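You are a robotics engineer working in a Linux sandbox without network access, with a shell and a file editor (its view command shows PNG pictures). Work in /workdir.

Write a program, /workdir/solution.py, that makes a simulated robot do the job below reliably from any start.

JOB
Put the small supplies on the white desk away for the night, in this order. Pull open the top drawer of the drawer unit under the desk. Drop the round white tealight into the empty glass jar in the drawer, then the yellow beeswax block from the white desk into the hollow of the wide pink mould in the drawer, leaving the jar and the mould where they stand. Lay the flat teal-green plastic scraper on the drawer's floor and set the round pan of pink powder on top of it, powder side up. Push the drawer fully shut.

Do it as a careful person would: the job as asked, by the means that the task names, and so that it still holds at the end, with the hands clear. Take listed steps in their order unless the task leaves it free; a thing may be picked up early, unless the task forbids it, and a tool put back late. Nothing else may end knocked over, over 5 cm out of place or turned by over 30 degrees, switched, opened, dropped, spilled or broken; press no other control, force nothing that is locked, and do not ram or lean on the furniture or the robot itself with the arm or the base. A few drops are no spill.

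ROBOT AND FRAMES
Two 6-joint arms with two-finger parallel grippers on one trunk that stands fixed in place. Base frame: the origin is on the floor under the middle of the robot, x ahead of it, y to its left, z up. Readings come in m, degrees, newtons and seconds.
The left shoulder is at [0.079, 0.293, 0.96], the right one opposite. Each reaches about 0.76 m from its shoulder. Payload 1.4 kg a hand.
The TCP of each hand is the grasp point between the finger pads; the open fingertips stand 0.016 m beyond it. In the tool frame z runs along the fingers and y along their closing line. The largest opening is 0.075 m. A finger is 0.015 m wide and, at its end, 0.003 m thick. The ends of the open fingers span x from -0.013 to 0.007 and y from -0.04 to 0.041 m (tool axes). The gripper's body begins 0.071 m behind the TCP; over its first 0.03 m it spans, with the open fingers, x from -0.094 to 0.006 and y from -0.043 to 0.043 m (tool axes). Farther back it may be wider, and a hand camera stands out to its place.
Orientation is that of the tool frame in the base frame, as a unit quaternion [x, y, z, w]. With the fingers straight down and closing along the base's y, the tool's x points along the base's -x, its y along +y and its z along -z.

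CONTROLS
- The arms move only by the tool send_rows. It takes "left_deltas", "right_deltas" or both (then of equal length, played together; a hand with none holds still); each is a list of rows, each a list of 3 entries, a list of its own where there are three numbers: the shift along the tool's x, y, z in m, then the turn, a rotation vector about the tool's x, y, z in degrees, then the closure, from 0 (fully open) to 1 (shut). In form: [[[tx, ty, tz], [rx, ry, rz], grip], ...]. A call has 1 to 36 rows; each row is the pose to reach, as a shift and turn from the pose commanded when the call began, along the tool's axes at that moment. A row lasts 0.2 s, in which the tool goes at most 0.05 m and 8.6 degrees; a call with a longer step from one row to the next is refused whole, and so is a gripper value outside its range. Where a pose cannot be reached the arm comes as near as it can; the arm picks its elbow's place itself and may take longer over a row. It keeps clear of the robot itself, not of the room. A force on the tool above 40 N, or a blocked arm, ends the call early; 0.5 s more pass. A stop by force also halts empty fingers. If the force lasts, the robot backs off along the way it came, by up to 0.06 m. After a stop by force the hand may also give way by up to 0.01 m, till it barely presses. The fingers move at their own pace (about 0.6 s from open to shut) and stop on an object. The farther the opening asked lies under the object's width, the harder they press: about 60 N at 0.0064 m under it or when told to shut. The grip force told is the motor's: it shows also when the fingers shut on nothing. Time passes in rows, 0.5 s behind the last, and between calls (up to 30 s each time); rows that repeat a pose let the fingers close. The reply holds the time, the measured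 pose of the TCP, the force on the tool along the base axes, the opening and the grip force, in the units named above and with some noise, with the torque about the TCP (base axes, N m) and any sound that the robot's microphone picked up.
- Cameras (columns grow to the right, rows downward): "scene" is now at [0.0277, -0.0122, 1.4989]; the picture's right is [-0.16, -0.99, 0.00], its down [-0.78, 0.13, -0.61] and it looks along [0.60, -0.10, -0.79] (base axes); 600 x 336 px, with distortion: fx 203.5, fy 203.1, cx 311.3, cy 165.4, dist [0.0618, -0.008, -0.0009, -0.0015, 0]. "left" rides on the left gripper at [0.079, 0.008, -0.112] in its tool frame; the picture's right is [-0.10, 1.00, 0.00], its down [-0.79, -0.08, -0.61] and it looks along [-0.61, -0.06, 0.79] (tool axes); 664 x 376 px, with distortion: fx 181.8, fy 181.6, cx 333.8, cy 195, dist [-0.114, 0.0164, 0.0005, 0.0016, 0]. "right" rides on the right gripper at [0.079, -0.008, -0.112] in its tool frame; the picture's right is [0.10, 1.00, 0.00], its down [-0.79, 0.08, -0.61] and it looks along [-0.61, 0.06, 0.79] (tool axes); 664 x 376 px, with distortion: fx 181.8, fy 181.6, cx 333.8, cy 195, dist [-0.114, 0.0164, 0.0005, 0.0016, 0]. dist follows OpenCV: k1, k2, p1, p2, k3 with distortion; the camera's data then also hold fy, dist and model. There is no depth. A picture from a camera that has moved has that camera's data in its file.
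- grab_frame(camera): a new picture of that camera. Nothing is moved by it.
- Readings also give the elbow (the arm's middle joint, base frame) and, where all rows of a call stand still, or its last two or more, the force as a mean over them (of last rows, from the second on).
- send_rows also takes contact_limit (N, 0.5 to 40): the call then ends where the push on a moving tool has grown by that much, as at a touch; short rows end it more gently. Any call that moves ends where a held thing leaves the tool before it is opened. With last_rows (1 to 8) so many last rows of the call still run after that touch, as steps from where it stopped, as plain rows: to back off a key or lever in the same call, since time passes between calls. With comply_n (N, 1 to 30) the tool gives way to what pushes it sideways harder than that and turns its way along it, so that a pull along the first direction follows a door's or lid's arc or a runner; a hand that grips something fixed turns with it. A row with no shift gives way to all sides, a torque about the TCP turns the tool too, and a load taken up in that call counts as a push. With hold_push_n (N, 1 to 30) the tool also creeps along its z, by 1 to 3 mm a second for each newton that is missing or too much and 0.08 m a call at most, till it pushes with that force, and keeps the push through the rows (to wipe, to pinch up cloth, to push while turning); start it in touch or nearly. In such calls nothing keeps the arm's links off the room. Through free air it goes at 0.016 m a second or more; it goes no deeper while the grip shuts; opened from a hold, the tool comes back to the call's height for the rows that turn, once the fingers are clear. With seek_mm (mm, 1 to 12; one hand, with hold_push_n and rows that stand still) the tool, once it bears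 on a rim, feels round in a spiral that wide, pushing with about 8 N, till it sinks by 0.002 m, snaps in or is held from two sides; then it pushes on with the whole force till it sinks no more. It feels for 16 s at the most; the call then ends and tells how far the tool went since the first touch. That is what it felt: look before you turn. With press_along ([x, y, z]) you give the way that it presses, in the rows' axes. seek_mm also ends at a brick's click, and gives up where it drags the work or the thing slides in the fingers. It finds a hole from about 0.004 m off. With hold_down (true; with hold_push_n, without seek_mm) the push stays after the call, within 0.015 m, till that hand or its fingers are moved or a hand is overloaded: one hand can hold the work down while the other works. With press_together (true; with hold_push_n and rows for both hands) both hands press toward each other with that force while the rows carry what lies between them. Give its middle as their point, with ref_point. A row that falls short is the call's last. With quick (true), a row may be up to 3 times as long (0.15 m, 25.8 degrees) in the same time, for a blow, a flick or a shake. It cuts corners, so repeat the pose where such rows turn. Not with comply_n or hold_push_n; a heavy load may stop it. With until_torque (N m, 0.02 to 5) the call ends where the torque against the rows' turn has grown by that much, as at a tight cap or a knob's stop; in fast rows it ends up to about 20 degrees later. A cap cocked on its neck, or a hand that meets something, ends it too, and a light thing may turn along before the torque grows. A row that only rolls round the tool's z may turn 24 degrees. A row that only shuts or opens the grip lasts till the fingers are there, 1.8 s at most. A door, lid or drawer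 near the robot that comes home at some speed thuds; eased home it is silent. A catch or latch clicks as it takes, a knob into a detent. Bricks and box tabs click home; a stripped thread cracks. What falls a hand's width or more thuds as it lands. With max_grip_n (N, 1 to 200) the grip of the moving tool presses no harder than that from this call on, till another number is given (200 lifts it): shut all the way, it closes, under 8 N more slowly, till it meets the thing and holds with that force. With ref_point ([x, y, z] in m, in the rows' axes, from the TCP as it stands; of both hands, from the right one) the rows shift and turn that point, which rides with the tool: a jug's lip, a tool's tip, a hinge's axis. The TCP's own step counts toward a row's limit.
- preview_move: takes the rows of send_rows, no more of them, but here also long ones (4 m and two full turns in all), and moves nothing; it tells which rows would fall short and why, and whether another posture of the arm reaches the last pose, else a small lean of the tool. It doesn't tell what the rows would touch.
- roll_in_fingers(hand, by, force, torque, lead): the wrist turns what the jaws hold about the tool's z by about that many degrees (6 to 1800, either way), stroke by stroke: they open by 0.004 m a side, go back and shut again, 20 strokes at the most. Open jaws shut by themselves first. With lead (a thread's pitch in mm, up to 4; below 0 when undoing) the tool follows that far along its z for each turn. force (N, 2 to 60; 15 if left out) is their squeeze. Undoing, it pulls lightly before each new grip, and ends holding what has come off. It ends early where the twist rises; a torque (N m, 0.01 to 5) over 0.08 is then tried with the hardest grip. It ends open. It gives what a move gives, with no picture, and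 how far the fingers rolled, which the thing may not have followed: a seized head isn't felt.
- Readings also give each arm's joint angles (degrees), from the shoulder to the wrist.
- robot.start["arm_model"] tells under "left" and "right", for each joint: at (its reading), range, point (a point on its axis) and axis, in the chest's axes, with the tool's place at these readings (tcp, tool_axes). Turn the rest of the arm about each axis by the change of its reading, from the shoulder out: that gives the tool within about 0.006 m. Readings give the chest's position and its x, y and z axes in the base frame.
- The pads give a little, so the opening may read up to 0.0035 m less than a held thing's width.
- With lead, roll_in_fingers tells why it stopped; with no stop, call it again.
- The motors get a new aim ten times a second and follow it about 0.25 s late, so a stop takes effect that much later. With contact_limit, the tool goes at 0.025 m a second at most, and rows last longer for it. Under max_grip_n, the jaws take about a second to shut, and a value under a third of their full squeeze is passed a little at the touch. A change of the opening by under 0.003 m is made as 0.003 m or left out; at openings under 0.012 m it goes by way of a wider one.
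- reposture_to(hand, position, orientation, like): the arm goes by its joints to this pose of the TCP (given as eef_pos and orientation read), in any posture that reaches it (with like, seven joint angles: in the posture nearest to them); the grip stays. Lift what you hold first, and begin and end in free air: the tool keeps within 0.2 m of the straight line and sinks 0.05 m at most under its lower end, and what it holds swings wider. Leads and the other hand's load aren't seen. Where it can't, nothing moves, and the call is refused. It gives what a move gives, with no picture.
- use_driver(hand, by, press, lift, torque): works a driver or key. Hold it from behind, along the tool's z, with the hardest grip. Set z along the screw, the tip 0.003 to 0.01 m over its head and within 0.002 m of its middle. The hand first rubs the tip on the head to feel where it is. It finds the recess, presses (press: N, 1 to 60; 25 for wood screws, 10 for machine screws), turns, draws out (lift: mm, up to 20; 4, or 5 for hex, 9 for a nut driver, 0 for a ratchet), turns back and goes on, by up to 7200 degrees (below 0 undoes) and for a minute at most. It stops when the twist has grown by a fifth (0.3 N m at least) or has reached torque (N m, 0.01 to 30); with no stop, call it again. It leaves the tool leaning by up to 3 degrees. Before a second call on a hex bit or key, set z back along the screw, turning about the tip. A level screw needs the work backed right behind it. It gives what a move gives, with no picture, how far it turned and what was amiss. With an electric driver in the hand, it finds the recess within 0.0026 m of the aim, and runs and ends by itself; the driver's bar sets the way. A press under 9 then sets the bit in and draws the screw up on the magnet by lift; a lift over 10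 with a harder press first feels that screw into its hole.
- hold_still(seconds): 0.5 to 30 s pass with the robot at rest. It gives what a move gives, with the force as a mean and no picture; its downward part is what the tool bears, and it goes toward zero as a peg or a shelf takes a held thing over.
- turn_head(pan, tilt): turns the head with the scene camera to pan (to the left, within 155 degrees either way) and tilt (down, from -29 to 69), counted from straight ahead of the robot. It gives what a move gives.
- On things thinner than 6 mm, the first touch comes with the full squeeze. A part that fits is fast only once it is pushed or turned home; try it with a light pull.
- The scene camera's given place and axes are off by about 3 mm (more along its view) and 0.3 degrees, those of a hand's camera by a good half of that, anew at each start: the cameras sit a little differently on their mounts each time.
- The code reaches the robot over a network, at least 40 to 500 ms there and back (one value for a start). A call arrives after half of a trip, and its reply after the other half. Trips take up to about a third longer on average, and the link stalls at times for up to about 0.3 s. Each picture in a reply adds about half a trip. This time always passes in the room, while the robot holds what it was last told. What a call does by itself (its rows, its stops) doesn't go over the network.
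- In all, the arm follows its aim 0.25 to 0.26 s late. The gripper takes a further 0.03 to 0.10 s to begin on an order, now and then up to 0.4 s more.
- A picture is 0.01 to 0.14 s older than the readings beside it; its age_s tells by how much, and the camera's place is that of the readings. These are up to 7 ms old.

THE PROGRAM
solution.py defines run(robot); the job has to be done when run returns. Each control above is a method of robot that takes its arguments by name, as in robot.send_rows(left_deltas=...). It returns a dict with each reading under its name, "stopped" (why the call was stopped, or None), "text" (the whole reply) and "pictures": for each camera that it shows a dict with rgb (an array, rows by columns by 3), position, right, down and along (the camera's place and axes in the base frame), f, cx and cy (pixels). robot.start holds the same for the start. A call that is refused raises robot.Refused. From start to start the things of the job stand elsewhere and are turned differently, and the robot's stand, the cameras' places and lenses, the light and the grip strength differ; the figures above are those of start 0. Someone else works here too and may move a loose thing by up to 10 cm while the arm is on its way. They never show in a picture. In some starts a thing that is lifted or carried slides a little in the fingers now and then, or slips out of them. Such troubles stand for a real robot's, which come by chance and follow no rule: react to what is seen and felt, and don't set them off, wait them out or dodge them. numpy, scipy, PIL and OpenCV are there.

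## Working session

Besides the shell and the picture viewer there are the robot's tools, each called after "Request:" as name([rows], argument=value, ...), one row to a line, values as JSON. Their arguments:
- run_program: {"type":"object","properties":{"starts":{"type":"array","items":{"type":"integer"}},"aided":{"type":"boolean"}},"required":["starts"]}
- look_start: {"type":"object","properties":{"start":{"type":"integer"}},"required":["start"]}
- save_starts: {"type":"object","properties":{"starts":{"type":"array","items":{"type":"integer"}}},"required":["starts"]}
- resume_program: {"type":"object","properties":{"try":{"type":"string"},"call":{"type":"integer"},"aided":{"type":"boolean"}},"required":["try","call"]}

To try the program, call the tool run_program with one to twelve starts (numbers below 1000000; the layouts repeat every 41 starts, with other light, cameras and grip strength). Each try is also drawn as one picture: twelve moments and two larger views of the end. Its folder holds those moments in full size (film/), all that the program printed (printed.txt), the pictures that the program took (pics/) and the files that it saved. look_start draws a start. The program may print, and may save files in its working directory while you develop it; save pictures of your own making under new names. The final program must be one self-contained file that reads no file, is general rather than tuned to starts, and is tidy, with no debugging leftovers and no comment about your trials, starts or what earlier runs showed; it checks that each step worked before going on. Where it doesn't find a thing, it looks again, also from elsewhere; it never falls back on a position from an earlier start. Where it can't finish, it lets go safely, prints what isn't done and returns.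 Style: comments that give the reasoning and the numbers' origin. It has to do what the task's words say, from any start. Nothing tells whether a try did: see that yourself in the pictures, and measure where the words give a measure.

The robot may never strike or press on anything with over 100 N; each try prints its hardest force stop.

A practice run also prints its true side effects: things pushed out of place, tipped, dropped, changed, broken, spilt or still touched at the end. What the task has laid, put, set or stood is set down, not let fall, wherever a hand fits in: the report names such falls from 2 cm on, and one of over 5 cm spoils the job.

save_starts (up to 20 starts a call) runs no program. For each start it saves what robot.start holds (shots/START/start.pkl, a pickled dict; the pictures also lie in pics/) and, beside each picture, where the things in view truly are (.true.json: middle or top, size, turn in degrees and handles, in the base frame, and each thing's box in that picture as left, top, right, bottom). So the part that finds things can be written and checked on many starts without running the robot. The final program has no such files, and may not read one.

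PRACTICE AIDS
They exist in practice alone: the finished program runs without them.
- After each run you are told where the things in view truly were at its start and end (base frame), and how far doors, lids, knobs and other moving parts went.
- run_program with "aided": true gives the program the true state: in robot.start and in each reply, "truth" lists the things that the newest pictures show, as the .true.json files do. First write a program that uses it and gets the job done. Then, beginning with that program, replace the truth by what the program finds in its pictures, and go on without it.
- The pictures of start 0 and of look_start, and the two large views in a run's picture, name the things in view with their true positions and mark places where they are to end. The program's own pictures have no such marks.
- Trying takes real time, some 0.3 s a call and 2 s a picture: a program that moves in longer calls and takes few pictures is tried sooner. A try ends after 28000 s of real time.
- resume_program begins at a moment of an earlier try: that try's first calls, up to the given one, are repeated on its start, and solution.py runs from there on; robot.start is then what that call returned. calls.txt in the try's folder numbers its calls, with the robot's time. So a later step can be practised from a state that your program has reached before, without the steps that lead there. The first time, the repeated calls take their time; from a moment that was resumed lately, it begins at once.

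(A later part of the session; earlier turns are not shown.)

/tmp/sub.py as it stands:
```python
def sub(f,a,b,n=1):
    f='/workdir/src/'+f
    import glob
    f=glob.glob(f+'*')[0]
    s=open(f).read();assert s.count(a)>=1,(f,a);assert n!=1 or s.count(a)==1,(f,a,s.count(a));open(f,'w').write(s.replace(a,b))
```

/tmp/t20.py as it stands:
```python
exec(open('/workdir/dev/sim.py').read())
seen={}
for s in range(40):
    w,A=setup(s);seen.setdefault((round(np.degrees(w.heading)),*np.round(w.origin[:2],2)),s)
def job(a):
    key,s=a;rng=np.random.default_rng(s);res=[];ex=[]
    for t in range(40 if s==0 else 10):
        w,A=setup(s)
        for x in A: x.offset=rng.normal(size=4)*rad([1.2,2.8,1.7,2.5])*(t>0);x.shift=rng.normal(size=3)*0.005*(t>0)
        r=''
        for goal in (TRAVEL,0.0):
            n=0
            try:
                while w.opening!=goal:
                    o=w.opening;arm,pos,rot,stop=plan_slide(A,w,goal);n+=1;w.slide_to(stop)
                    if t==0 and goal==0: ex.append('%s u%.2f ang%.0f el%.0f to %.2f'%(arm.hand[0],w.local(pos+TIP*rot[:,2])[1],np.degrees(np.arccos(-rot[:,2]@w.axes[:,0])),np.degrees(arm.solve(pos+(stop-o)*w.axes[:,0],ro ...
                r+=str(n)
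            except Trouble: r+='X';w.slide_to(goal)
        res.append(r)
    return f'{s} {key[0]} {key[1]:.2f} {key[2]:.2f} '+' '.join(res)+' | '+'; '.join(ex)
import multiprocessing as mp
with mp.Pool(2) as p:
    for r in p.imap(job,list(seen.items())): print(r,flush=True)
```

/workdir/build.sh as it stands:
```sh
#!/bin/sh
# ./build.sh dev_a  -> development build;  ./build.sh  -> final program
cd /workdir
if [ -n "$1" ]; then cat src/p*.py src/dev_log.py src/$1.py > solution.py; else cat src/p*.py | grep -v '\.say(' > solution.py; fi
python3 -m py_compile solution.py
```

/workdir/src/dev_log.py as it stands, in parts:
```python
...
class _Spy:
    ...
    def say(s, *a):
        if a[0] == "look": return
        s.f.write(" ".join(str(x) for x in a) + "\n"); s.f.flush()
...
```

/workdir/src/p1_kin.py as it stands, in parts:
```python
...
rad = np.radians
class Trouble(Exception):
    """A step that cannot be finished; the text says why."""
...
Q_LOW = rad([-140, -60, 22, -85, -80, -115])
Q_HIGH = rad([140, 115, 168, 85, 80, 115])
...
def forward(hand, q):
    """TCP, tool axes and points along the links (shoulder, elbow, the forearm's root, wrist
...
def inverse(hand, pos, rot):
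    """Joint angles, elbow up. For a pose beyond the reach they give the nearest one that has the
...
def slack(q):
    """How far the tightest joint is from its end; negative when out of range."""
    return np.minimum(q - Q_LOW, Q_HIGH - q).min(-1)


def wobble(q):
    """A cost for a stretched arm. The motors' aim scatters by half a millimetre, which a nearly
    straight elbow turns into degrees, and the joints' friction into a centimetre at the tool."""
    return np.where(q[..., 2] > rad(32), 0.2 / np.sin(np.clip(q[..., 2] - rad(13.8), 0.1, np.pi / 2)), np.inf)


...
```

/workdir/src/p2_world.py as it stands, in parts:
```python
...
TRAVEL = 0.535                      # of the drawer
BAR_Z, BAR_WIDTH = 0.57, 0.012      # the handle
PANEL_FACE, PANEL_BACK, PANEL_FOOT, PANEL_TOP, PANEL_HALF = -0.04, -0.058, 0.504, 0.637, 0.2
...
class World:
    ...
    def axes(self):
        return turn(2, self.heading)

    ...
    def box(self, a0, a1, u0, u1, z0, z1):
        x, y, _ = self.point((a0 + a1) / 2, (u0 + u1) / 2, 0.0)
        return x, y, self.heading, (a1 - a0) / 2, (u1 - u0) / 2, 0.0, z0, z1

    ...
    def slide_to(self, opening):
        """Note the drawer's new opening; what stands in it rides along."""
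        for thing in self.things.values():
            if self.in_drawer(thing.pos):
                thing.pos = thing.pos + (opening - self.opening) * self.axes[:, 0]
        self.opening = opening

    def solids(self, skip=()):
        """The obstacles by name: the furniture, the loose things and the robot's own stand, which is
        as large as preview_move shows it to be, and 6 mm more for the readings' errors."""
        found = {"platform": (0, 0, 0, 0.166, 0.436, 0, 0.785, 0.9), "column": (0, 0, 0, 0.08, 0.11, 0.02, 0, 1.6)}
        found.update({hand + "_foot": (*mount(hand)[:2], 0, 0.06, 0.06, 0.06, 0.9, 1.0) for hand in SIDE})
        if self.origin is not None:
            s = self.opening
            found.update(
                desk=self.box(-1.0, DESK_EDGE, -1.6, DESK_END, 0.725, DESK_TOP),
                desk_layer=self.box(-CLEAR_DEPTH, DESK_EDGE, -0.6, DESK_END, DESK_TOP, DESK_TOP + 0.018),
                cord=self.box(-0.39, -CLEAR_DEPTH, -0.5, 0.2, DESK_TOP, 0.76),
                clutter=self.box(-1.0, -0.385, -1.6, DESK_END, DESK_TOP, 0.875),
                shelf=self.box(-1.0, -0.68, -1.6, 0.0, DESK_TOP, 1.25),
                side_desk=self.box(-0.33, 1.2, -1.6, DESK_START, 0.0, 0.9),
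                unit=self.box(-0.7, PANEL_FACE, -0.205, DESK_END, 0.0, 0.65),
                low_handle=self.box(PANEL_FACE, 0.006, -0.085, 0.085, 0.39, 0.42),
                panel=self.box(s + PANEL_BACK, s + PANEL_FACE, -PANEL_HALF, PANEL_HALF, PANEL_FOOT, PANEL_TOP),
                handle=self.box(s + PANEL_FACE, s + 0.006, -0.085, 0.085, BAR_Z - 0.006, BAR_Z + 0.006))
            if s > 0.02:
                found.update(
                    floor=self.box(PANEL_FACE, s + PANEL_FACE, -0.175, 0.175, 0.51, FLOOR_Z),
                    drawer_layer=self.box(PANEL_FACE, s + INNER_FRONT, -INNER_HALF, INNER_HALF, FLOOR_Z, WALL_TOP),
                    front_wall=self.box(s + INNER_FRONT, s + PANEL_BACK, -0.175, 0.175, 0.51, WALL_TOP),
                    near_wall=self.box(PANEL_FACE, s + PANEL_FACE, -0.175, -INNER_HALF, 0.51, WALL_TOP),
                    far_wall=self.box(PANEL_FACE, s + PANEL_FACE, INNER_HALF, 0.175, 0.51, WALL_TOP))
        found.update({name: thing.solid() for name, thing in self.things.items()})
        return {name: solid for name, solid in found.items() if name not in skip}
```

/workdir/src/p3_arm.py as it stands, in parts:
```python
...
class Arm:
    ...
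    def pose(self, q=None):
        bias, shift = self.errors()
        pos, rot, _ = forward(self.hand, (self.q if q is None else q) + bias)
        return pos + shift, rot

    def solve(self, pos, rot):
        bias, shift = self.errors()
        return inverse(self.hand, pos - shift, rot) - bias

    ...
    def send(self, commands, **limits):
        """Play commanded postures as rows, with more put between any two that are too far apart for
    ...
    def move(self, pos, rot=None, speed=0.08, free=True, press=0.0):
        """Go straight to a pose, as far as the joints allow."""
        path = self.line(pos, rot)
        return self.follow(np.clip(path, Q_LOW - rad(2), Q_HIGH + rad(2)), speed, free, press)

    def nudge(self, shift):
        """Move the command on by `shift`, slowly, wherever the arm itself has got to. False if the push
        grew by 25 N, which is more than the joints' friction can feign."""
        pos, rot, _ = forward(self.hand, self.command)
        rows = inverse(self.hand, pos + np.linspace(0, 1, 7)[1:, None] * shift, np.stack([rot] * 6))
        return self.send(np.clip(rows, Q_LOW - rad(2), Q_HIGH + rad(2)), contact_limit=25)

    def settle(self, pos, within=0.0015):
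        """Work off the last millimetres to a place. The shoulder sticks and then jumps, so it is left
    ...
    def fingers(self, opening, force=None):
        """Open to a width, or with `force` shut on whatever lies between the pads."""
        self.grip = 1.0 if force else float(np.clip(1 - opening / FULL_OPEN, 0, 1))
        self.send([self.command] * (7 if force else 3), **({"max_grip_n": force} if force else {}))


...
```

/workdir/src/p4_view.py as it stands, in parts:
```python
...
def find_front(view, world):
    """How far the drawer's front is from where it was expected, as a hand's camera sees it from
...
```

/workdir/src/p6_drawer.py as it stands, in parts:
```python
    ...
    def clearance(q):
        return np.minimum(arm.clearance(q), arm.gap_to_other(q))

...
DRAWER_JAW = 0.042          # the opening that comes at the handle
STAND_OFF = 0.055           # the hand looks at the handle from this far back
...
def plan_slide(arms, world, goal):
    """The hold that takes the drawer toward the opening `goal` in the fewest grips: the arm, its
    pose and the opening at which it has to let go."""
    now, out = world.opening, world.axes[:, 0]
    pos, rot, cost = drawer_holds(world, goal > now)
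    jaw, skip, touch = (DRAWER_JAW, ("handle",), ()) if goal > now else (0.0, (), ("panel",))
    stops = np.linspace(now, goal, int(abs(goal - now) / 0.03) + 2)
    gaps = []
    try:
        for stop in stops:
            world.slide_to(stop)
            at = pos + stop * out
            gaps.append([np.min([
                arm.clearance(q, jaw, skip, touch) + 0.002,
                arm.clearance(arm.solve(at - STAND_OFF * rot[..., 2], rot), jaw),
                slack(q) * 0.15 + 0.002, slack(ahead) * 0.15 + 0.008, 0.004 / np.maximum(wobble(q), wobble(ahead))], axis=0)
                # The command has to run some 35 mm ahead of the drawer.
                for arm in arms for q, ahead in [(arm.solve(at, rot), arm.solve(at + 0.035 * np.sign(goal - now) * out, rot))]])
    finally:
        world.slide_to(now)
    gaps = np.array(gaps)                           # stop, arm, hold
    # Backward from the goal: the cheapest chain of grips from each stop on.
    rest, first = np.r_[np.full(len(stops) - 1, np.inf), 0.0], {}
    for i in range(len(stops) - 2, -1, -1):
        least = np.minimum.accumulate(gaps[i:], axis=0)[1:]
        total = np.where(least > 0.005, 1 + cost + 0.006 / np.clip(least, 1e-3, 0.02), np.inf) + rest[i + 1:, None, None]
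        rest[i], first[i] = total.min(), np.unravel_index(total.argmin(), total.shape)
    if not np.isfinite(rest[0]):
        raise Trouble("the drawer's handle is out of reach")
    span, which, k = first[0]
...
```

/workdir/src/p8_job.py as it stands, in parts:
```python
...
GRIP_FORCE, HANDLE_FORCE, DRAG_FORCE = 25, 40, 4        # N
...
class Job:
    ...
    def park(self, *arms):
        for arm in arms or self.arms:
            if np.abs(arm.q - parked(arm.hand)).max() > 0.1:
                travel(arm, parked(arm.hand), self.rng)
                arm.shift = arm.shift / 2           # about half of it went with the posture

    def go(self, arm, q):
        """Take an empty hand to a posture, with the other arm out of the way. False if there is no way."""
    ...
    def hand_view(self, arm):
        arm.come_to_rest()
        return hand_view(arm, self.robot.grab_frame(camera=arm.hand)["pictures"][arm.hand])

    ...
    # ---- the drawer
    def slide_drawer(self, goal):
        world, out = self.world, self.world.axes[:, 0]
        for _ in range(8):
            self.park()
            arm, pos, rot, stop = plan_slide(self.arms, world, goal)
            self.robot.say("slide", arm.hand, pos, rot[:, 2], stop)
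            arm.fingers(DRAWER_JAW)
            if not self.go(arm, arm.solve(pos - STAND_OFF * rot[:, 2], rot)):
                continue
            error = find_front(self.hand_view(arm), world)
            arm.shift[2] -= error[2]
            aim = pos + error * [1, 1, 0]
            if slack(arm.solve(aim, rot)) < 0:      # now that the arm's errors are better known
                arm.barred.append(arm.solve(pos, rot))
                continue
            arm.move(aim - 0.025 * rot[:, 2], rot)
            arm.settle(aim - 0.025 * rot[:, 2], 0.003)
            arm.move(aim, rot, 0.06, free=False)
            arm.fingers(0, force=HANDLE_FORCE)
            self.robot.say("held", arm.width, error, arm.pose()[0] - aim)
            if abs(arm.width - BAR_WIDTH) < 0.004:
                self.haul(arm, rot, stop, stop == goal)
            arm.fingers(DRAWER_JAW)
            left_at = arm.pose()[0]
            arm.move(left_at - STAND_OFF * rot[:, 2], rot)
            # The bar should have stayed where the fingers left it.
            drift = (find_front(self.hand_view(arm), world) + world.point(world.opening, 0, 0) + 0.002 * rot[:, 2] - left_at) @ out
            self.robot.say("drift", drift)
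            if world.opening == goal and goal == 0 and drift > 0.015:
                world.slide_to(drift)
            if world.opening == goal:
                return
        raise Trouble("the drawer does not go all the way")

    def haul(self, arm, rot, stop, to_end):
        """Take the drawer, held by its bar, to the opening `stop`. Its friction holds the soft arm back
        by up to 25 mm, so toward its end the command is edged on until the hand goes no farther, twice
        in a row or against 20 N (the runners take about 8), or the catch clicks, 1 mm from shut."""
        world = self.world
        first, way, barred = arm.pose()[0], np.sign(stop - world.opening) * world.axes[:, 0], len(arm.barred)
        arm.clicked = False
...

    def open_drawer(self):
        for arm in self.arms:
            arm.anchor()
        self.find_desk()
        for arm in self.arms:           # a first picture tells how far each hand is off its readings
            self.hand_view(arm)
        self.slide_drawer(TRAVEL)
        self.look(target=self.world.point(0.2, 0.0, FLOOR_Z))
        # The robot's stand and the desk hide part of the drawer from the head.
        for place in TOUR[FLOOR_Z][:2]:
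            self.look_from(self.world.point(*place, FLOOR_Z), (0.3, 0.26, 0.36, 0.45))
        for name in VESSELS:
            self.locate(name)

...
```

```bash
cd /workdir && python3 - <<'E'
exec(open('/tmp/sub.py').read())
sub('p6','''(0.0, (), ("panel",))''','''(0.0, (), ("panel", "unit"))''')
sub('p2','''near_wall=self.box(PANEL_FACE, s + PANEL_FACE,''','''near_wall=self.box(PANEL_FACE, s + PANEL_BACK,''')
sub('p2','''far_wall=self.box(PANEL_FACE, s + PANEL_FACE,''','''far_wall=self.box(PANEL_FACE, s + PANEL_BACK,''')
E
time python3 /tmp/t20.py
```

```text
0 -135 0.64 -0.03 12 22 22 12 12 22 12 22 12 22 22 12 22 22 12 22 12 22 22 22 22 12 22 12 12 12 12 22 12 12 12 12 22 22 22 22 22 12 12 22 | r u0.12 ang22 el70 to 0.18; r u-0.12 ang31 el66 to 0.00
1 -135 0.64 0.04 22 22 22 22 22 22 22 22 22 22 | r u0.12 ang22 el71 to 0.18; l u-0.16 ang28 el81 to 0.00
2 -135 0.57 0.11 22 22 22 22 22 22 22 22 22 22 | r u0.12 ang30 el79 to 0.15; l u-0.12 ang22 el89 to 0.00
5 -90 0.48 0.33 22 22 22 22 22 22 22 22 22 22 | r u-0.12 ang22 el75 to 0.18; l u-0.12 ang36 el116 to 0.00
7 90 0.47 -0.38 22 22 22 22 22 22 22 22 22 22 | l u0.12 ang22 el72 to 0.21; r u0.12 ang31 el113 to 0.00
8 -90 0.48 0.23 11 21 11 11 11 11 11 21 11 11 | r u-0.16 ang31 el64 to 0.00
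9 -90 0.38 0.33 22 22 22 22 22 22 22 22 22 22 | r u-0.12 ang22 el79 to 0.18; l u-0.12 ang30 el111 to 0.00
11 -90 0.43 0.23 11 11 11 11 11 11 11 11 11 11 | r u-0.12 ang31 el67 to 0.00
13 90 0.42 -0.33 22 22 22 22 22 22 22 22 22 22 | l u0.12 ang20 el80 to 0.18; r u0.12 ang31 el115 to 0.00
14 90 0.47 -0.28 22 22 22 22 22 22 22 22 22 22 | l u0.12 ang22 el66 to 0.09; r u0.12 ang28 el95 to 0.00
15 -90 0.43 0.18 11 11 11 11 11 11 11 11 11 11 | r u-0.16 ang20 el79 to 0.00
16 -90 0.53 0.28 22 22 22 22 22 22 22 22 22 22 | r u-0.16 ang22 el70 to 0.12; l u-0.12 ang36 el96 to 0.00
18 -90 0.53 0.38 22 22 22 22 22 22 22 22 22 22 | r u-0.16 ang22 el67 to 0.21; l u-0.12 ang36 el111 to 0.00
20 90 0.52 -0.23 21 21 21 21 21 21 22 11 22 21 | l u0.16 ang36 el62 to 0.00
22 135 0.60 -0.01 12 12 12 12 22 12 12 12 12 12 | l u-0.12 ang22 el71 to 0.12; r u0.12 ang28 el74 to 0.00
26 90 0.52 -0.33 22 22 22 22 22 22 22 22 22 22 | l u0.16 ang22 el75 to 0.18; r u0.12 ang36 el108 to 0.00
27 -135 0.64 0.11 22 22 22 22 22 22 22 22 22 22 | r u0.12 ang20 el68 to 0.21; l u-0.16 ang22 el82 to 0.00
30 -135 0.57 -0.03 11 11 12 11 11 11 12 12 12 12 | r u-0.12 ang36 el64 to 0.00
34 -90 0.48 0.13 11 11 11 11 11 11 11 11 11 11 | r u-0.12 ang31 el84 to 0.00
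real	1m13.498s
user	2m21.802s
sys	0m0.194s
```

```bash
cd /workdir && python3 - <<'E'
exec(open('/tmp/sub.py').read())
s=open('/workdir/src/p8_job.py').read()
a=s.index('    def slide_drawer(self, goal):');b=s.index('    def open_drawer(self):')
s=s[:a]+'''    def slide_drawer(self, goal):
        """Pull the drawer by its bar, or push it by its panel, in as many goes as the arms' reach needs."""
        world, out, pulling = self.world, self.world.axes[:, 0], goal > self.world.opening
        jaw = DRAWER_JAW if pulling else 0.0
        for _ in range(8):
            self.park()
            began, (arm, pos, rot, stop) = world.opening, plan_slide(self.arms, world, goal)
            self.robot.say("slide", arm.hand, pos, rot[:, 2], stop)
            arm.fingers(jaw)
            if not self.go(arm, arm.solve(pos - STAND_OFF * rot[:, 2], rot)):
                continue
            error = find_front(self.hand_view(arm), world)
            arm.shift[2] -= error[2]
            aim = pos + error * [1, 1, 0]
            if slack(arm.solve(aim, rot)) < 0:      # now that the arm's errors are better known
                arm.barred.append(arm.solve(pos, rot))
                continue
            arm.move(aim - 0.025 * rot[:, 2], rot)
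            arm.settle(aim - 0.025 * rot[:, 2], 0.003)
            arm.move(aim, rot, 0.05, free=False)
            if pulling:
                arm.fingers(0, force=HANDLE_FORCE)
            self.robot.say("held", arm.width, error, arm.pose()[0] - aim)
            if not pulling or abs(arm.width - BAR_WIDTH) < 0.004:
                self.haul(arm, rot, stop, stop == goal)
            arm.fingers(jaw)
            left_at = arm.pose()[0]
            arm.move(left_at - STAND_OFF * rot[:, 2], rot)
            if world.opening == goal == 0:          # a look tells whether it has stayed where the fingers left it
                drift = (pos + find_front(self.hand_view(arm), world) - left_at) @ out - began
                self.robot.say("drift", drift)
                world.slide_to(drift if drift > 0.02 else 0.0)
            if world.opening == goal:
                return
        raise Trouble("the drawer does not go all the way")

    def haul(self, arm, rot, stop, to_end):
        """Take the drawer to the opening `stop`. Its friction holds the soft arm back by up to 25 mm,
        so toward its end the command is edged on until the hand goes no farther, twice in a row or
        against 20 N (the runners take about 8), or the catch clicks, 1 mm from shut."""
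        world = self.world
        first, way, width = arm.pose()[0], np.sign(stop - world.opening) * world.axes[:, 0], arm.width
        barred, stalls, arm.clicked = len(arm.barred), 0, False
        last = first + (abs(stop - world.opening) - 0.015 * to_end) * way
        # Coming off the catch may trip the force limit of a stretched arm; then the pull goes on.
        if not arm.move(last, rot, 0.08, free=False) and world.opening == 0 and 0.005 < (arm.pose()[0] - first) @ way < 0.04:
            arm.move(last, rot, 0.08, free=False)
        for _ in range(14 if to_end else 0):
            if stalls == 2 or arm.width < width - 0.004:        # or the bar has slipped out
                break
            before, clicked = arm.pos, stop == 0 and arm.clicked
            went_on = arm.nudge((0.003 if clicked else 0.008) * way) and (arm.pos - before) @ way > 0.003
            stalls = 2 if clicked else 0 if went_on else 2 if -arm.force @ way > 20 else stalls + 1
        # Under this load the readings run some 8 mm ahead of the hand.
        reached = world.opening + (arm.pose()[0] - first - 0.008 * way) @ world.axes[:, 0]
        at_end = stalls == 2 and abs(reached - stop) < 0.035 and len(arm.barred) == barred
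        world.slide_to(stop if at_end else np.clip(reached, 0.013, TRAVEL - 0.013))
        self.robot.say("opening", world.opening, reached, stalls, arm.width)
        arm.move(arm.pose()[0] - 0.003 * way, rot, free=False)      # ease off before letting go

'''+s[b:]
open('/workdir/src/p8_job.py','w').write(s)
sub('p3','''        grew by 25 N, which is more than the joints' friction can feign."""
        pos, rot, _ = forward(self.hand, self.command)
        rows = inverse(self.hand, pos + np.linspace(0, 1, 7)[1:, None] * shift, np.stack([rot] * 6))
        return self.send(np.clip(rows, Q_LOW - rad(2), Q_HIGH + rad(2)), contact_limit=25)
''','''        grew by 25 N, which is more than the joints' friction can feign, or if the joints' range ends."""
        pos, rot, _ = forward(self.hand, self.command)
        rows = inverse(self.hand, pos + np.linspace(0, 1, 7)[1:, None] * shift, np.stack([rot] * 6))
        if slack(rows[-1]) < -rad(1.5):
            self.barred.append(self.q)
            return False
        return self.send(rows, contact_limit=25)
''')
s=open('/workdir/src/p6_drawer.py').read()
a=s.index('    stops = np.linspace(now');b=s.index('    # Backward from the goal')
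s=s[:a]+'''    stops = np.linspace(now, goal, int(abs(goal - now) / 0.03) + 2)

    def spare(arm, at):
        # The command has to run some 35 mm ahead of the drawer.
        q, ahead = arm.solve(at, rot), arm.solve(at + 0.035 * np.sign(goal - now) * out, rot)
        return np.min([arm.clearance(q, jaw, skip, touch) + 0.002, arm.clearance(arm.solve(at - STAND_OFF * rot[..., 2], rot), jaw),
                       slack(q) * 0.15 + 0.002, slack(ahead) * 0.15 + 0.008, 0.004 / np.maximum(wobble(q), wobble(ahead))], axis=0)

    gaps = np.zeros((len(stops), len(arms), len(pos)))
    for i, stop in enumerate(stops):
        world.slide_to(stop)
        gaps[i] = [spare(arm, pos + stop * out) for arm in arms]
    world.slide_to(now)
'''+s[b:]
open('/workdir/src/p6_drawer.py','w').write(s)
E
sed -n '/^# -* the drawer/,/^def viewpoint/p' src/p6_drawer.py; ./build.sh dev_a; sed -i 's/range(40 if s==0 else 10)/range(300 if s==0 else 40 if s in (1,22) else 0)/; s/for goal in (TRAVEL,0.0)/for goal in (TRAVEL,)/' /tmp/t20.py; python3 /tmp/t20.py | grep -E '^(0|1|22) '
```

```text
# ------------------------------------------------------------------ the drawer
DRAWER_JAW = 0.042          # the opening that comes at the handle
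STAND_OFF = 0.055           # the hand looks at the handle from this far back


def drawer_holds(world, pulling):
    """Ways to set a hand to the shut drawer, from the front and above, swung about its closing line:
    TCP, tool axes and a cost for each. To pull, it grips the bar between its posts, which stand 64 mm
    from the middle. To push, its shut fingertips bear on the panel beside the bar, where the arms
    reach it with more to spare."""
    u, pitch, swing, flip = combos([-0.04, -0.02, 0, 0.02, 0.04] if pulling else [-0.16, -0.12, 0.12, 0.16],
                                   rad(np.arange(10, 71, 10)), rad(np.arange(-50, 51, 10)), [0, np.pi])
    facing = np.array([[0, 0, -1.0], [1, 0, 0], [0, -1, 0]])
    rot = world.axes @ turn(1, -pitch) @ facing @ turn(1, swing) @ turn(2, flip)
    if pulling:
        return world.point(0.0, u, BAR_Z) + 0.002 * rot[..., 2], rot, 0.3 * swing ** 2 + 8 * np.abs(u) + 0.2 * (pitch - 0.5) ** 2
    return world.point(PANEL_FACE, u, PANEL_TOP - 0.035) - TIP * rot[..., 2], rot, swing ** 2 + pitch ** 2 + 2 * np.abs(u)


def plan_slide(arms, world, goal):
    """The hold that takes the drawer toward the opening `goal` in the fewest grips: the arm, its
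    pose and the opening at which it has to let go."""
    now, out = world.opening, world.axes[:, 0]
    pos, rot, cost = drawer_holds(world, goal > now)
    jaw, skip, touch = (DRAWER_JAW, ("handle",), ()) if goal > now else (0.0, (), ("panel", "unit"))
    stops = np.linspace(now, goal, int(abs(goal - now) / 0.03) + 2)

    def spare(arm, at):
        # The command has to run some 35 mm ahead of the drawer.
        q, ahead = arm.solve(at, rot), arm.solve(at + 0.035 * np.sign(goal - now) * out, rot)
        return np.min([arm.clearance(q, jaw, skip, touch) + 0.002, arm.clearance(arm.solve(at - STAND_OFF * rot[..., 2], rot), jaw),
                       slack(q) * 0.15 + 0.002, slack(ahead) * 0.15 + 0.008, 0.004 / np.maximum(wobble(q), wobble(ahead))], axis=0)

    gaps = np.zeros((len(stops), len(arms), len(pos)))
    for i, stop in enumerate(stops):
        world.slide_to(stop)
        gaps[i] = [spare(arm, pos + stop * out) for arm in arms]
    world.slide_to(now)
    # Backward from the goal: the cheapest chain of grips from each stop on.
    rest, first = np.r_[np.full(len(stops) - 1, np.inf), 0.0], {}
    for i in range(len(stops) - 2, -1, -1):
        least = np.minimum.accumulate(gaps[i:], axis=0)[1:]
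        total = np.where(least > 0.005, 1 + cost + 0.006 / np.clip(least, 1e-3, 0.02), np.inf) + rest[i + 1:, None, None]
        rest[i], first[i] = total.min(), np.unravel_index(total.argmin(), total.shape)
    if not np.isfinite(rest[0]):
        raise Trouble("the drawer's handle is out of reach")
    span, which, k = first[0]
    return arms[which], pos[k] + now * out, rot[k], stops[span + 1]


def viewpoint(arms, target, ranges):
0 -135 0.64 -0.03 1 2 2 1 1 2 1 2 1 2 2 1 2 2 1 2 1 2 2 2 2 1 2 1 1 1 1 2 1 1 1 1 2 2 2 2 2 1 1 2 1 2 2 1 2 1 1 2 2 1 1 2 2 2 1 2 2 1 1 2 1 1 2 2 1 2 1 2 2 1 1 1 1 1 2 1 1 1 1 1 1 2 2 1 2 1 1 2 1 2 1 2 1 2 1 1 1 1 1 2 1 2 1 1 1 2 1 1 2 1 1 1 1 1 2 2 1 1 1 2 1 1 2 2 1 1 2 1 2 1 1 1 2 2 2 1 1 1 2 2 1 2 1 1 1 2 2 1 2 2 1 1 1 1 2 2 2 2 2 1 1 2 1 2 2 1 1 2 1 1 1 1 1 1 2 1 2 1 1 1 2 1 1 2 1 1 1 1 2 2 2 2 1 2 1 1 2 2 1 2 1 1 1 1 1 1 1 2 1 2 1 1 2 1 1 2 1 2 2 2 2 2 1 1 1 2 1 1 1 2 2 2 1 2 1 1 1 2 2 2 1 1 2 1 1 1 1 2 1 2 2 2 2 2 2 2 2 1 1 1 1 2 1 1 1 2 1 1 2 1 1 1 1 2 2 1 1 1 1 2 1 2 2 2 1 1 2 2 1 1 2 1 2 1 1 1 1 1 2 2 | 
1 -135 0.64 0.04 2 2 2 2 2 2 2 2 2 2 2 2 2 2 2 2 2 2 2 2 2 2 2 2 2 2 2 2 2 2 2 2 2 2 2 2 2 2 2 2 | 
22 135 0.60 -0.01 1 1 1 1 2 1 1 1 1 1 1 2 1 1 1 1 1 1 2 1 1 1 1 1 1 2 1 1 1 1 1 1 2 1 1 1 1 1 1 1 | 
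```

```bash
cd /workdir && cat src/p7*.py
```

```text
# ------------------------------------------------------- picking and placing
# A thing is taken with a level closing line and set down with the hand at the same tilt, so that
# it stays level. Far places need a tilted hand, near ones an upright one. The two things that are
# dropped may lean so much, as they right themselves.
TILTS = rad(np.arange(-25, 66, 5))
HEADINGS = rad(np.arange(0, 360, 15))
LEAN = {"tealight": rad(10), "block": rad(25), "scraper": 0.0, "pan": 0.0}
# How high above a thing's foot the fingertips take it. The tealight and the block are held by
# their upper part, so that they hang into the jar and the mould.
TIP_HEIGHT = {"tealight": 0.005, "block": 0.003, "scraper": 0.0, "pan": 0.0}
TARGET = {"tealight": "jar", "block": "mould", "pan": "scraper"}
SUPPORTS = ("desk", "floor", "cord", "scraper")      # what the fingertips may touch at a grasp


def grasp(thing, foot, heading, tilt):
    """TCP and tool axes that hold `thing` with its foot at `foot`. The pads of a tilted hand end in a
    corner, so it reaches up to 5 mm past the middle, or a round thing would be squeezed out."""
    rot, low = pointing(heading, tilt), TIP_HEIGHT[thing.name]
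    middle = (low + thing.height) / 2
    beyond = (middle - low - 0.0065 * np.abs(np.sin(tilt))) / np.cos(tilt)     # a tip is 13 mm wide
    return foot + middle * UP + (beyond - TIP)[..., None] * rot[..., 2] + 0.007 * rot[..., 2] * [1, 1, 0], rot


def grasp_headings(thing):
    """The headings at which the jaws meet two opposite sides, and the width between these."""
    if thing.round:
        return HEADINGS, np.full(len(HEADINGS), thing.width)
    quarters = np.arange(4) if thing.length < FULL_OPEN - 0.02 else np.array([0, 2])
    return thing.yaw + quarters * np.pi / 2, np.where(quarters % 2, thing.length, thing.width)


def pose_costs(arm, pos, rot, width, skip, touch):
    """For hand poses that are come to from above: a cost that grows as the hand nears other things
    or a joint its end; infinite where it cannot go."""
    way = [arm.solve(point, rot) for point in (pos, arm.world.above(pos, 0.025), arm.world.above(pos))]
    spare = np.min([slack(q) for q in way + [arm.solve(pos - 0.012 * UP, rot)]], axis=0)
    shaky = np.max([wobble(q) for q in way], axis=0)
    cost, valid = np.full(spare.shape, np.inf), (spare > 0) & np.isfinite(shaky)
    gap = np.min([arm.clearance(q[valid], width, skip + LAYERS, touch) for q in way], axis=0)
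    cost[valid] = np.where(gap > 0.002, 0.006 / np.clip(gap, 0.002, 0.025) + 0.02 / (np.minimum(spare[valid], 0.3) + 0.03), np.inf)
    return cost + shaky


def hold_costs(arm, thing, feet, headings, width, skip=(), touch=SUPPORTS):
    """pose_costs for holding `thing` at each of `feet`, as [tilt, foot, heading], and more where the
    drawer's wall or the mould would hide that place from the hand's camera."""
    tilt, foot, heading = np.meshgrid(TILTS, np.arange(len(feet)), headings, indexing="ij")
    pos, rot = grasp(thing, feet[foot], heading, tilt)
    eye, ahead = arm.world.above(pos, 0.06) + apply(rot, CAMERA_BALL[:3] * [1, 0, 1]), turn(2, heading)[..., 0]
    hidden = sum(screened(arm.world, eye, feet[foot] + 0.007 * UP - near * ahead, () if "mould" in skip else ("mould",))
                 for near in (0.0, 0.02, 0.04))
    return pose_costs(arm, pos, rot, width, (thing.name,) + skip, touch) + 0.4 * (tilt - 0.2) ** 2 + 0.4 * hidden


def pick_costs(arm, thing):
    """As [tilt, heading], with the headings of grasp_headings()."""
    headings, widths = grasp_headings(thing)
    costs = [hold_costs(arm, thing, thing.pos[None], headings, jaw)[:, 0] + extra
             for jaw, extra in ((FULL_OPEN, 0.0), (widths.max() + 0.014, 0.3))]
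    return np.minimum(*costs) + 20 * (widths - widths.min())


def room_at(world, thing, spots):
    """The gap that `thing`, however it is turned, would leave to the other things at each of some spots."""
    gaps = [distance(spots + 0.003 * UP, other.solid()) for other in world.things.values() if other.name != thing.name]
    return np.min(gaps + [np.ones(spots.shape[:-1])], axis=0) - np.hypot(thing.length, thing.width) / 2


def free_spots(world, thing, a, u, z):
    """Of a grid of places, those with 25 mm of room for `thing`, or else with nearly the most there is."""
    spots = world.point(*combos(a, u), z)
    room = room_at(world, thing, spots)
    return spots[room > np.clip(room.max() - 0.015, 0.005, 0.025)]


def home(world, thing):
    """Where the foot of `thing` may be when it is let go, and what the hand may meet there (solids
    to skip, and to touch)."""
    if thing.name == "scraper":
        a = np.arange(0.06, world.opening + INNER_FRONT - 0.07, 0.03)
        return free_spots(world, thing, a, np.arange(-0.09, 0.091, 0.03), FLOOR_Z), (), SUPPORTS
    target = world.things[TARGET[thing.name]]
    if thing.name == "tealight":        # the fingers stay over the rim: opened inside the jar, they would wedge in it
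        return target.pos[None] + (target.height - TIP_HEIGHT["tealight"] + 0.003) * UP, (), ("jar",)
    if thing.name == "block":           # likewise, with the tips level with the rim; it drops by 17 mm
        return target.pos[None] + (target.height - TIP_HEIGHT["block"]) * UP, ("mould",), ()
    return target.pos[None] + target.height * UP, (), SUPPORTS


class Move:
    """One pick and place: the arm, its tilt and heading at the grasp, and the foot, tilt and heading
    at which it lets go. The move is `final` if that is the thing's home."""

    def __init__(self, arm, thing, tilt, heading, foot, end_tilt, end_heading, final):
        self.arm, self.thing, self.tilt, self.heading = arm, thing, tilt, heading
        self.foot, self.end_tilt, self.end_heading, self.final = foot, end_tilt, end_heading, final


def lowest(costs):
    return np.unravel_index(costs.argmin(), costs.shape)


def plan_move(arms, world, thing, staged, begun=None):
    """The move that takes `thing` home; where no one grasp suits both ends, a move to a place on
    the desk from which another does. Once it has been `staged` so, any way home will do. The grasp of
    a move that has `begun` is kept. None if the thing cannot be taken where it lies."""
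    headings = grasp_headings(thing)[0]
    if begun:
        headings = np.array([begun.heading])
        picks = np.where(np.outer([arm is begun.arm for arm in arms], TILTS == begun.tilt), 0, np.inf)[..., None]
    else:
        picks = np.array([pick_costs(arm, thing) for arm in arms])              # arm, tilt, heading
    if not np.isfinite(picks).any():
        return None
    feet, skip, touch = home(world, thing)
    ends = np.array([hold_costs(arm, thing, feet, HEADINGS, thing.width + 0.014, skip, touch) for arm in arms])
    if not np.isfinite(ends).any():                                             # arm, tilt, foot, heading
        raise NoWay("no hand reaches the place for the " + thing.name)
    if thing.name == "scraper":         # the pan has to come to the same place, best in one move
        ends += 2.0 / (1 + np.isfinite(ends).any(3).sum((0, 1)))[:, None]
        if "pan" in world.things:
            pan = np.array([pick_costs(arm, world.things["pan"]).min(1) for arm in arms])
            ends += 0.5 * np.minimum((pan[..., None] + ends.min(3)).min((0, 1)), 5)[:, None]
    lean = np.abs(TILTS[:, None] - TILTS)
    onward = ends.min((2, 3))[:, None] + np.where(lean < LEAN[thing.name] + 1e-6, 3 * lean, np.inf)   # arm, both tilts
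    direct = picks.min(2) + onward.min(2)
    if direct.min() < (np.inf if staged or begun else ends.min() + picks.min() + 1.8):
        k, t = lowest(direct)
        foot, end = lowest(ends[k, onward[k, t].argmin()])
        return Move(arms[k], thing, TILTS[t], headings[picks[k, t].argmin()],
                    feet[foot], TILTS[onward[k, t].argmin()], HEADINGS[end], True)
    spots = free_spots(world, thing, np.arange(-0.27, -0.06, 0.05), np.arange(-0.45, 0.18, 0.05), DESK_TOP)
    table = np.array([hold_costs(arm, thing, spots, HEADINGS, FULL_OPEN) for arm in arms])
    first = table + picks.min(2)[..., None, None] + np.linalg.norm(spots - thing.pos, axis=1)[:, None]
    second = 3 * (table + onward.min(2)[..., None, None]).min((0, 1))           # spot, heading
    # The second grasp may come from any side that the thing's shape allows. A long thing will not
    # lie exactly as planned, so the neighbouring headings have to do as well.
    if thing.round:
        second = second.min(1, keepdims=True)
    else:
        second = np.minimum(second, np.roll(second, len(HEADINGS) // 2, 1))
        second = second + 0.3 * np.minimum(np.maximum(np.roll(second, 1, 1), np.roll(second, -1, 1)), 18)
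    across = np.abs(np.sin(headings[picks.argmin(2)] - thing.yaw)) > 0.5
    total = first + np.where(across[..., None, None], np.roll(second, len(HEADINGS) // 4, 1), second)
    if not np.isfinite(total).any():
        return plan_move(arms, world, thing, True) if np.isfinite(direct.min()) else None
    k, t, spot, end = lowest(total)
    return Move(arms[k], thing, TILTS[t], headings[picks[k, t].argmin()], spots[spot], TILTS[t], HEADINGS[end], False)


def plan_drag(arms, world, thing, failed):
    """For a thing that no level grasp reaches: the arm, the pose in which its shut fingers press on
    the thing's top, and the straight shift that brings the thing to where it can be taken. Slants
    of the hand that have `failed` (as the vertical in tool axes) are shunned."""
    angle, far = combos(rad(np.arange(0, 360, 20)), [0.05, 0.09, 0.13, 0.17, 0.21, 0.25])
    shifts = far[:, None] * np.stack([np.cos(angle), np.sin(angle), 0 * angle], 1)
    ways = thing.pos + np.linspace(0, 1, 12)[:, None, None] * shifts + 0.003 * UP
    others = world.solids((thing.name, "desk", "floor") + LAYERS).values()
    room = np.min([distance(ways, solid) for solid in others], axis=0) - np.hypot(thing.length, thing.width) / 2
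    # The way keeps clear of everything, or at least comes no nearer, and it stays on the same level.
    clear = (room >= np.minimum(0.008, room[0] - 0.001)).all(0) & within(world, ways[-1], regions(world)[thing.pos[2]], 0.04)
    shifts, far = shifts[clear], far[clear]
    # The thing may turn a little as it slides, so it should be easy to take at those headings too.
    headings = grasp_headings(thing)[0]
    gain = 4 * np.min([np.linalg.norm(thing.pos + shifts - mount(arm.hand), axis=1) for arm in arms], axis=0) + 3 * far
    for twist in rad([-15, 0, 15]) if len(shifts) else ():
        costs = [hold_costs(arm, thing, thing.pos + shifts, headings + twist, FULL_OPEN) for arm in arms]
        gain += np.minimum(np.min(costs, axis=(0, 1, 3)), 3)
    best = (np.inf, None)
    for shift in shifts[np.argsort(gain)[:12]]:
        for arm in arms:
            toward = unit((thing.pos - mount(arm.hand)) * [1, 1, 0])
            # The fingers are best set behind the middle: the thing cannot tip, and they have room to slide.
            spots = thing.pos + np.stack([-thing.width / 5 * unit(shift), np.zeros(3), -0.008 * toward])
            yaw, tilt, roll, spot = combos(np.arctan2(toward[1], toward[0]) + rad([-30, -15, 0, 15, 30]),
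                                           rad(np.arange(0, 71, 5)), rad(np.arange(-90, 91, 15)), np.arange(3))
            rot = pointing(yaw, tilt) @ turn(2, roll)
            edge, side, end = np.abs(rot[:, 2]).T
            pos = spots[spot] + (thing.height + 0.0065 * edge + 0.003 * side)[:, None] * UP - TIP * rot[..., 2]
            # Fingers take a thing along under their ends or their outer sides; on the corner between they slide off.
            slick = 2.0 * ((end < 0.75) & (side < 1.45 * end)) + sum(3.0 * (rot[:, 2] @ up > 0.97) for up in failed)
            cost = slick + 0.5 * tilt ** 2 + 0.1 * roll ** 2 + 0.2 * spot + np.max(
                [pose_costs(arm, pos + share * shift, rot, 0.0, (thing.name,), SUPPORTS) for share in (0, 0.33, 0.67, 1)], axis=0)
            if cost.min() < best[0]:
                best = (cost.min(), (arm, pos[cost.argmin()], rot[cost.argmin()], shift))
        if best[0] < 3:
            break
    if best[1] is None:
        raise NoWay("the %s is out of reach" % thing.name)
    return best[1]
```

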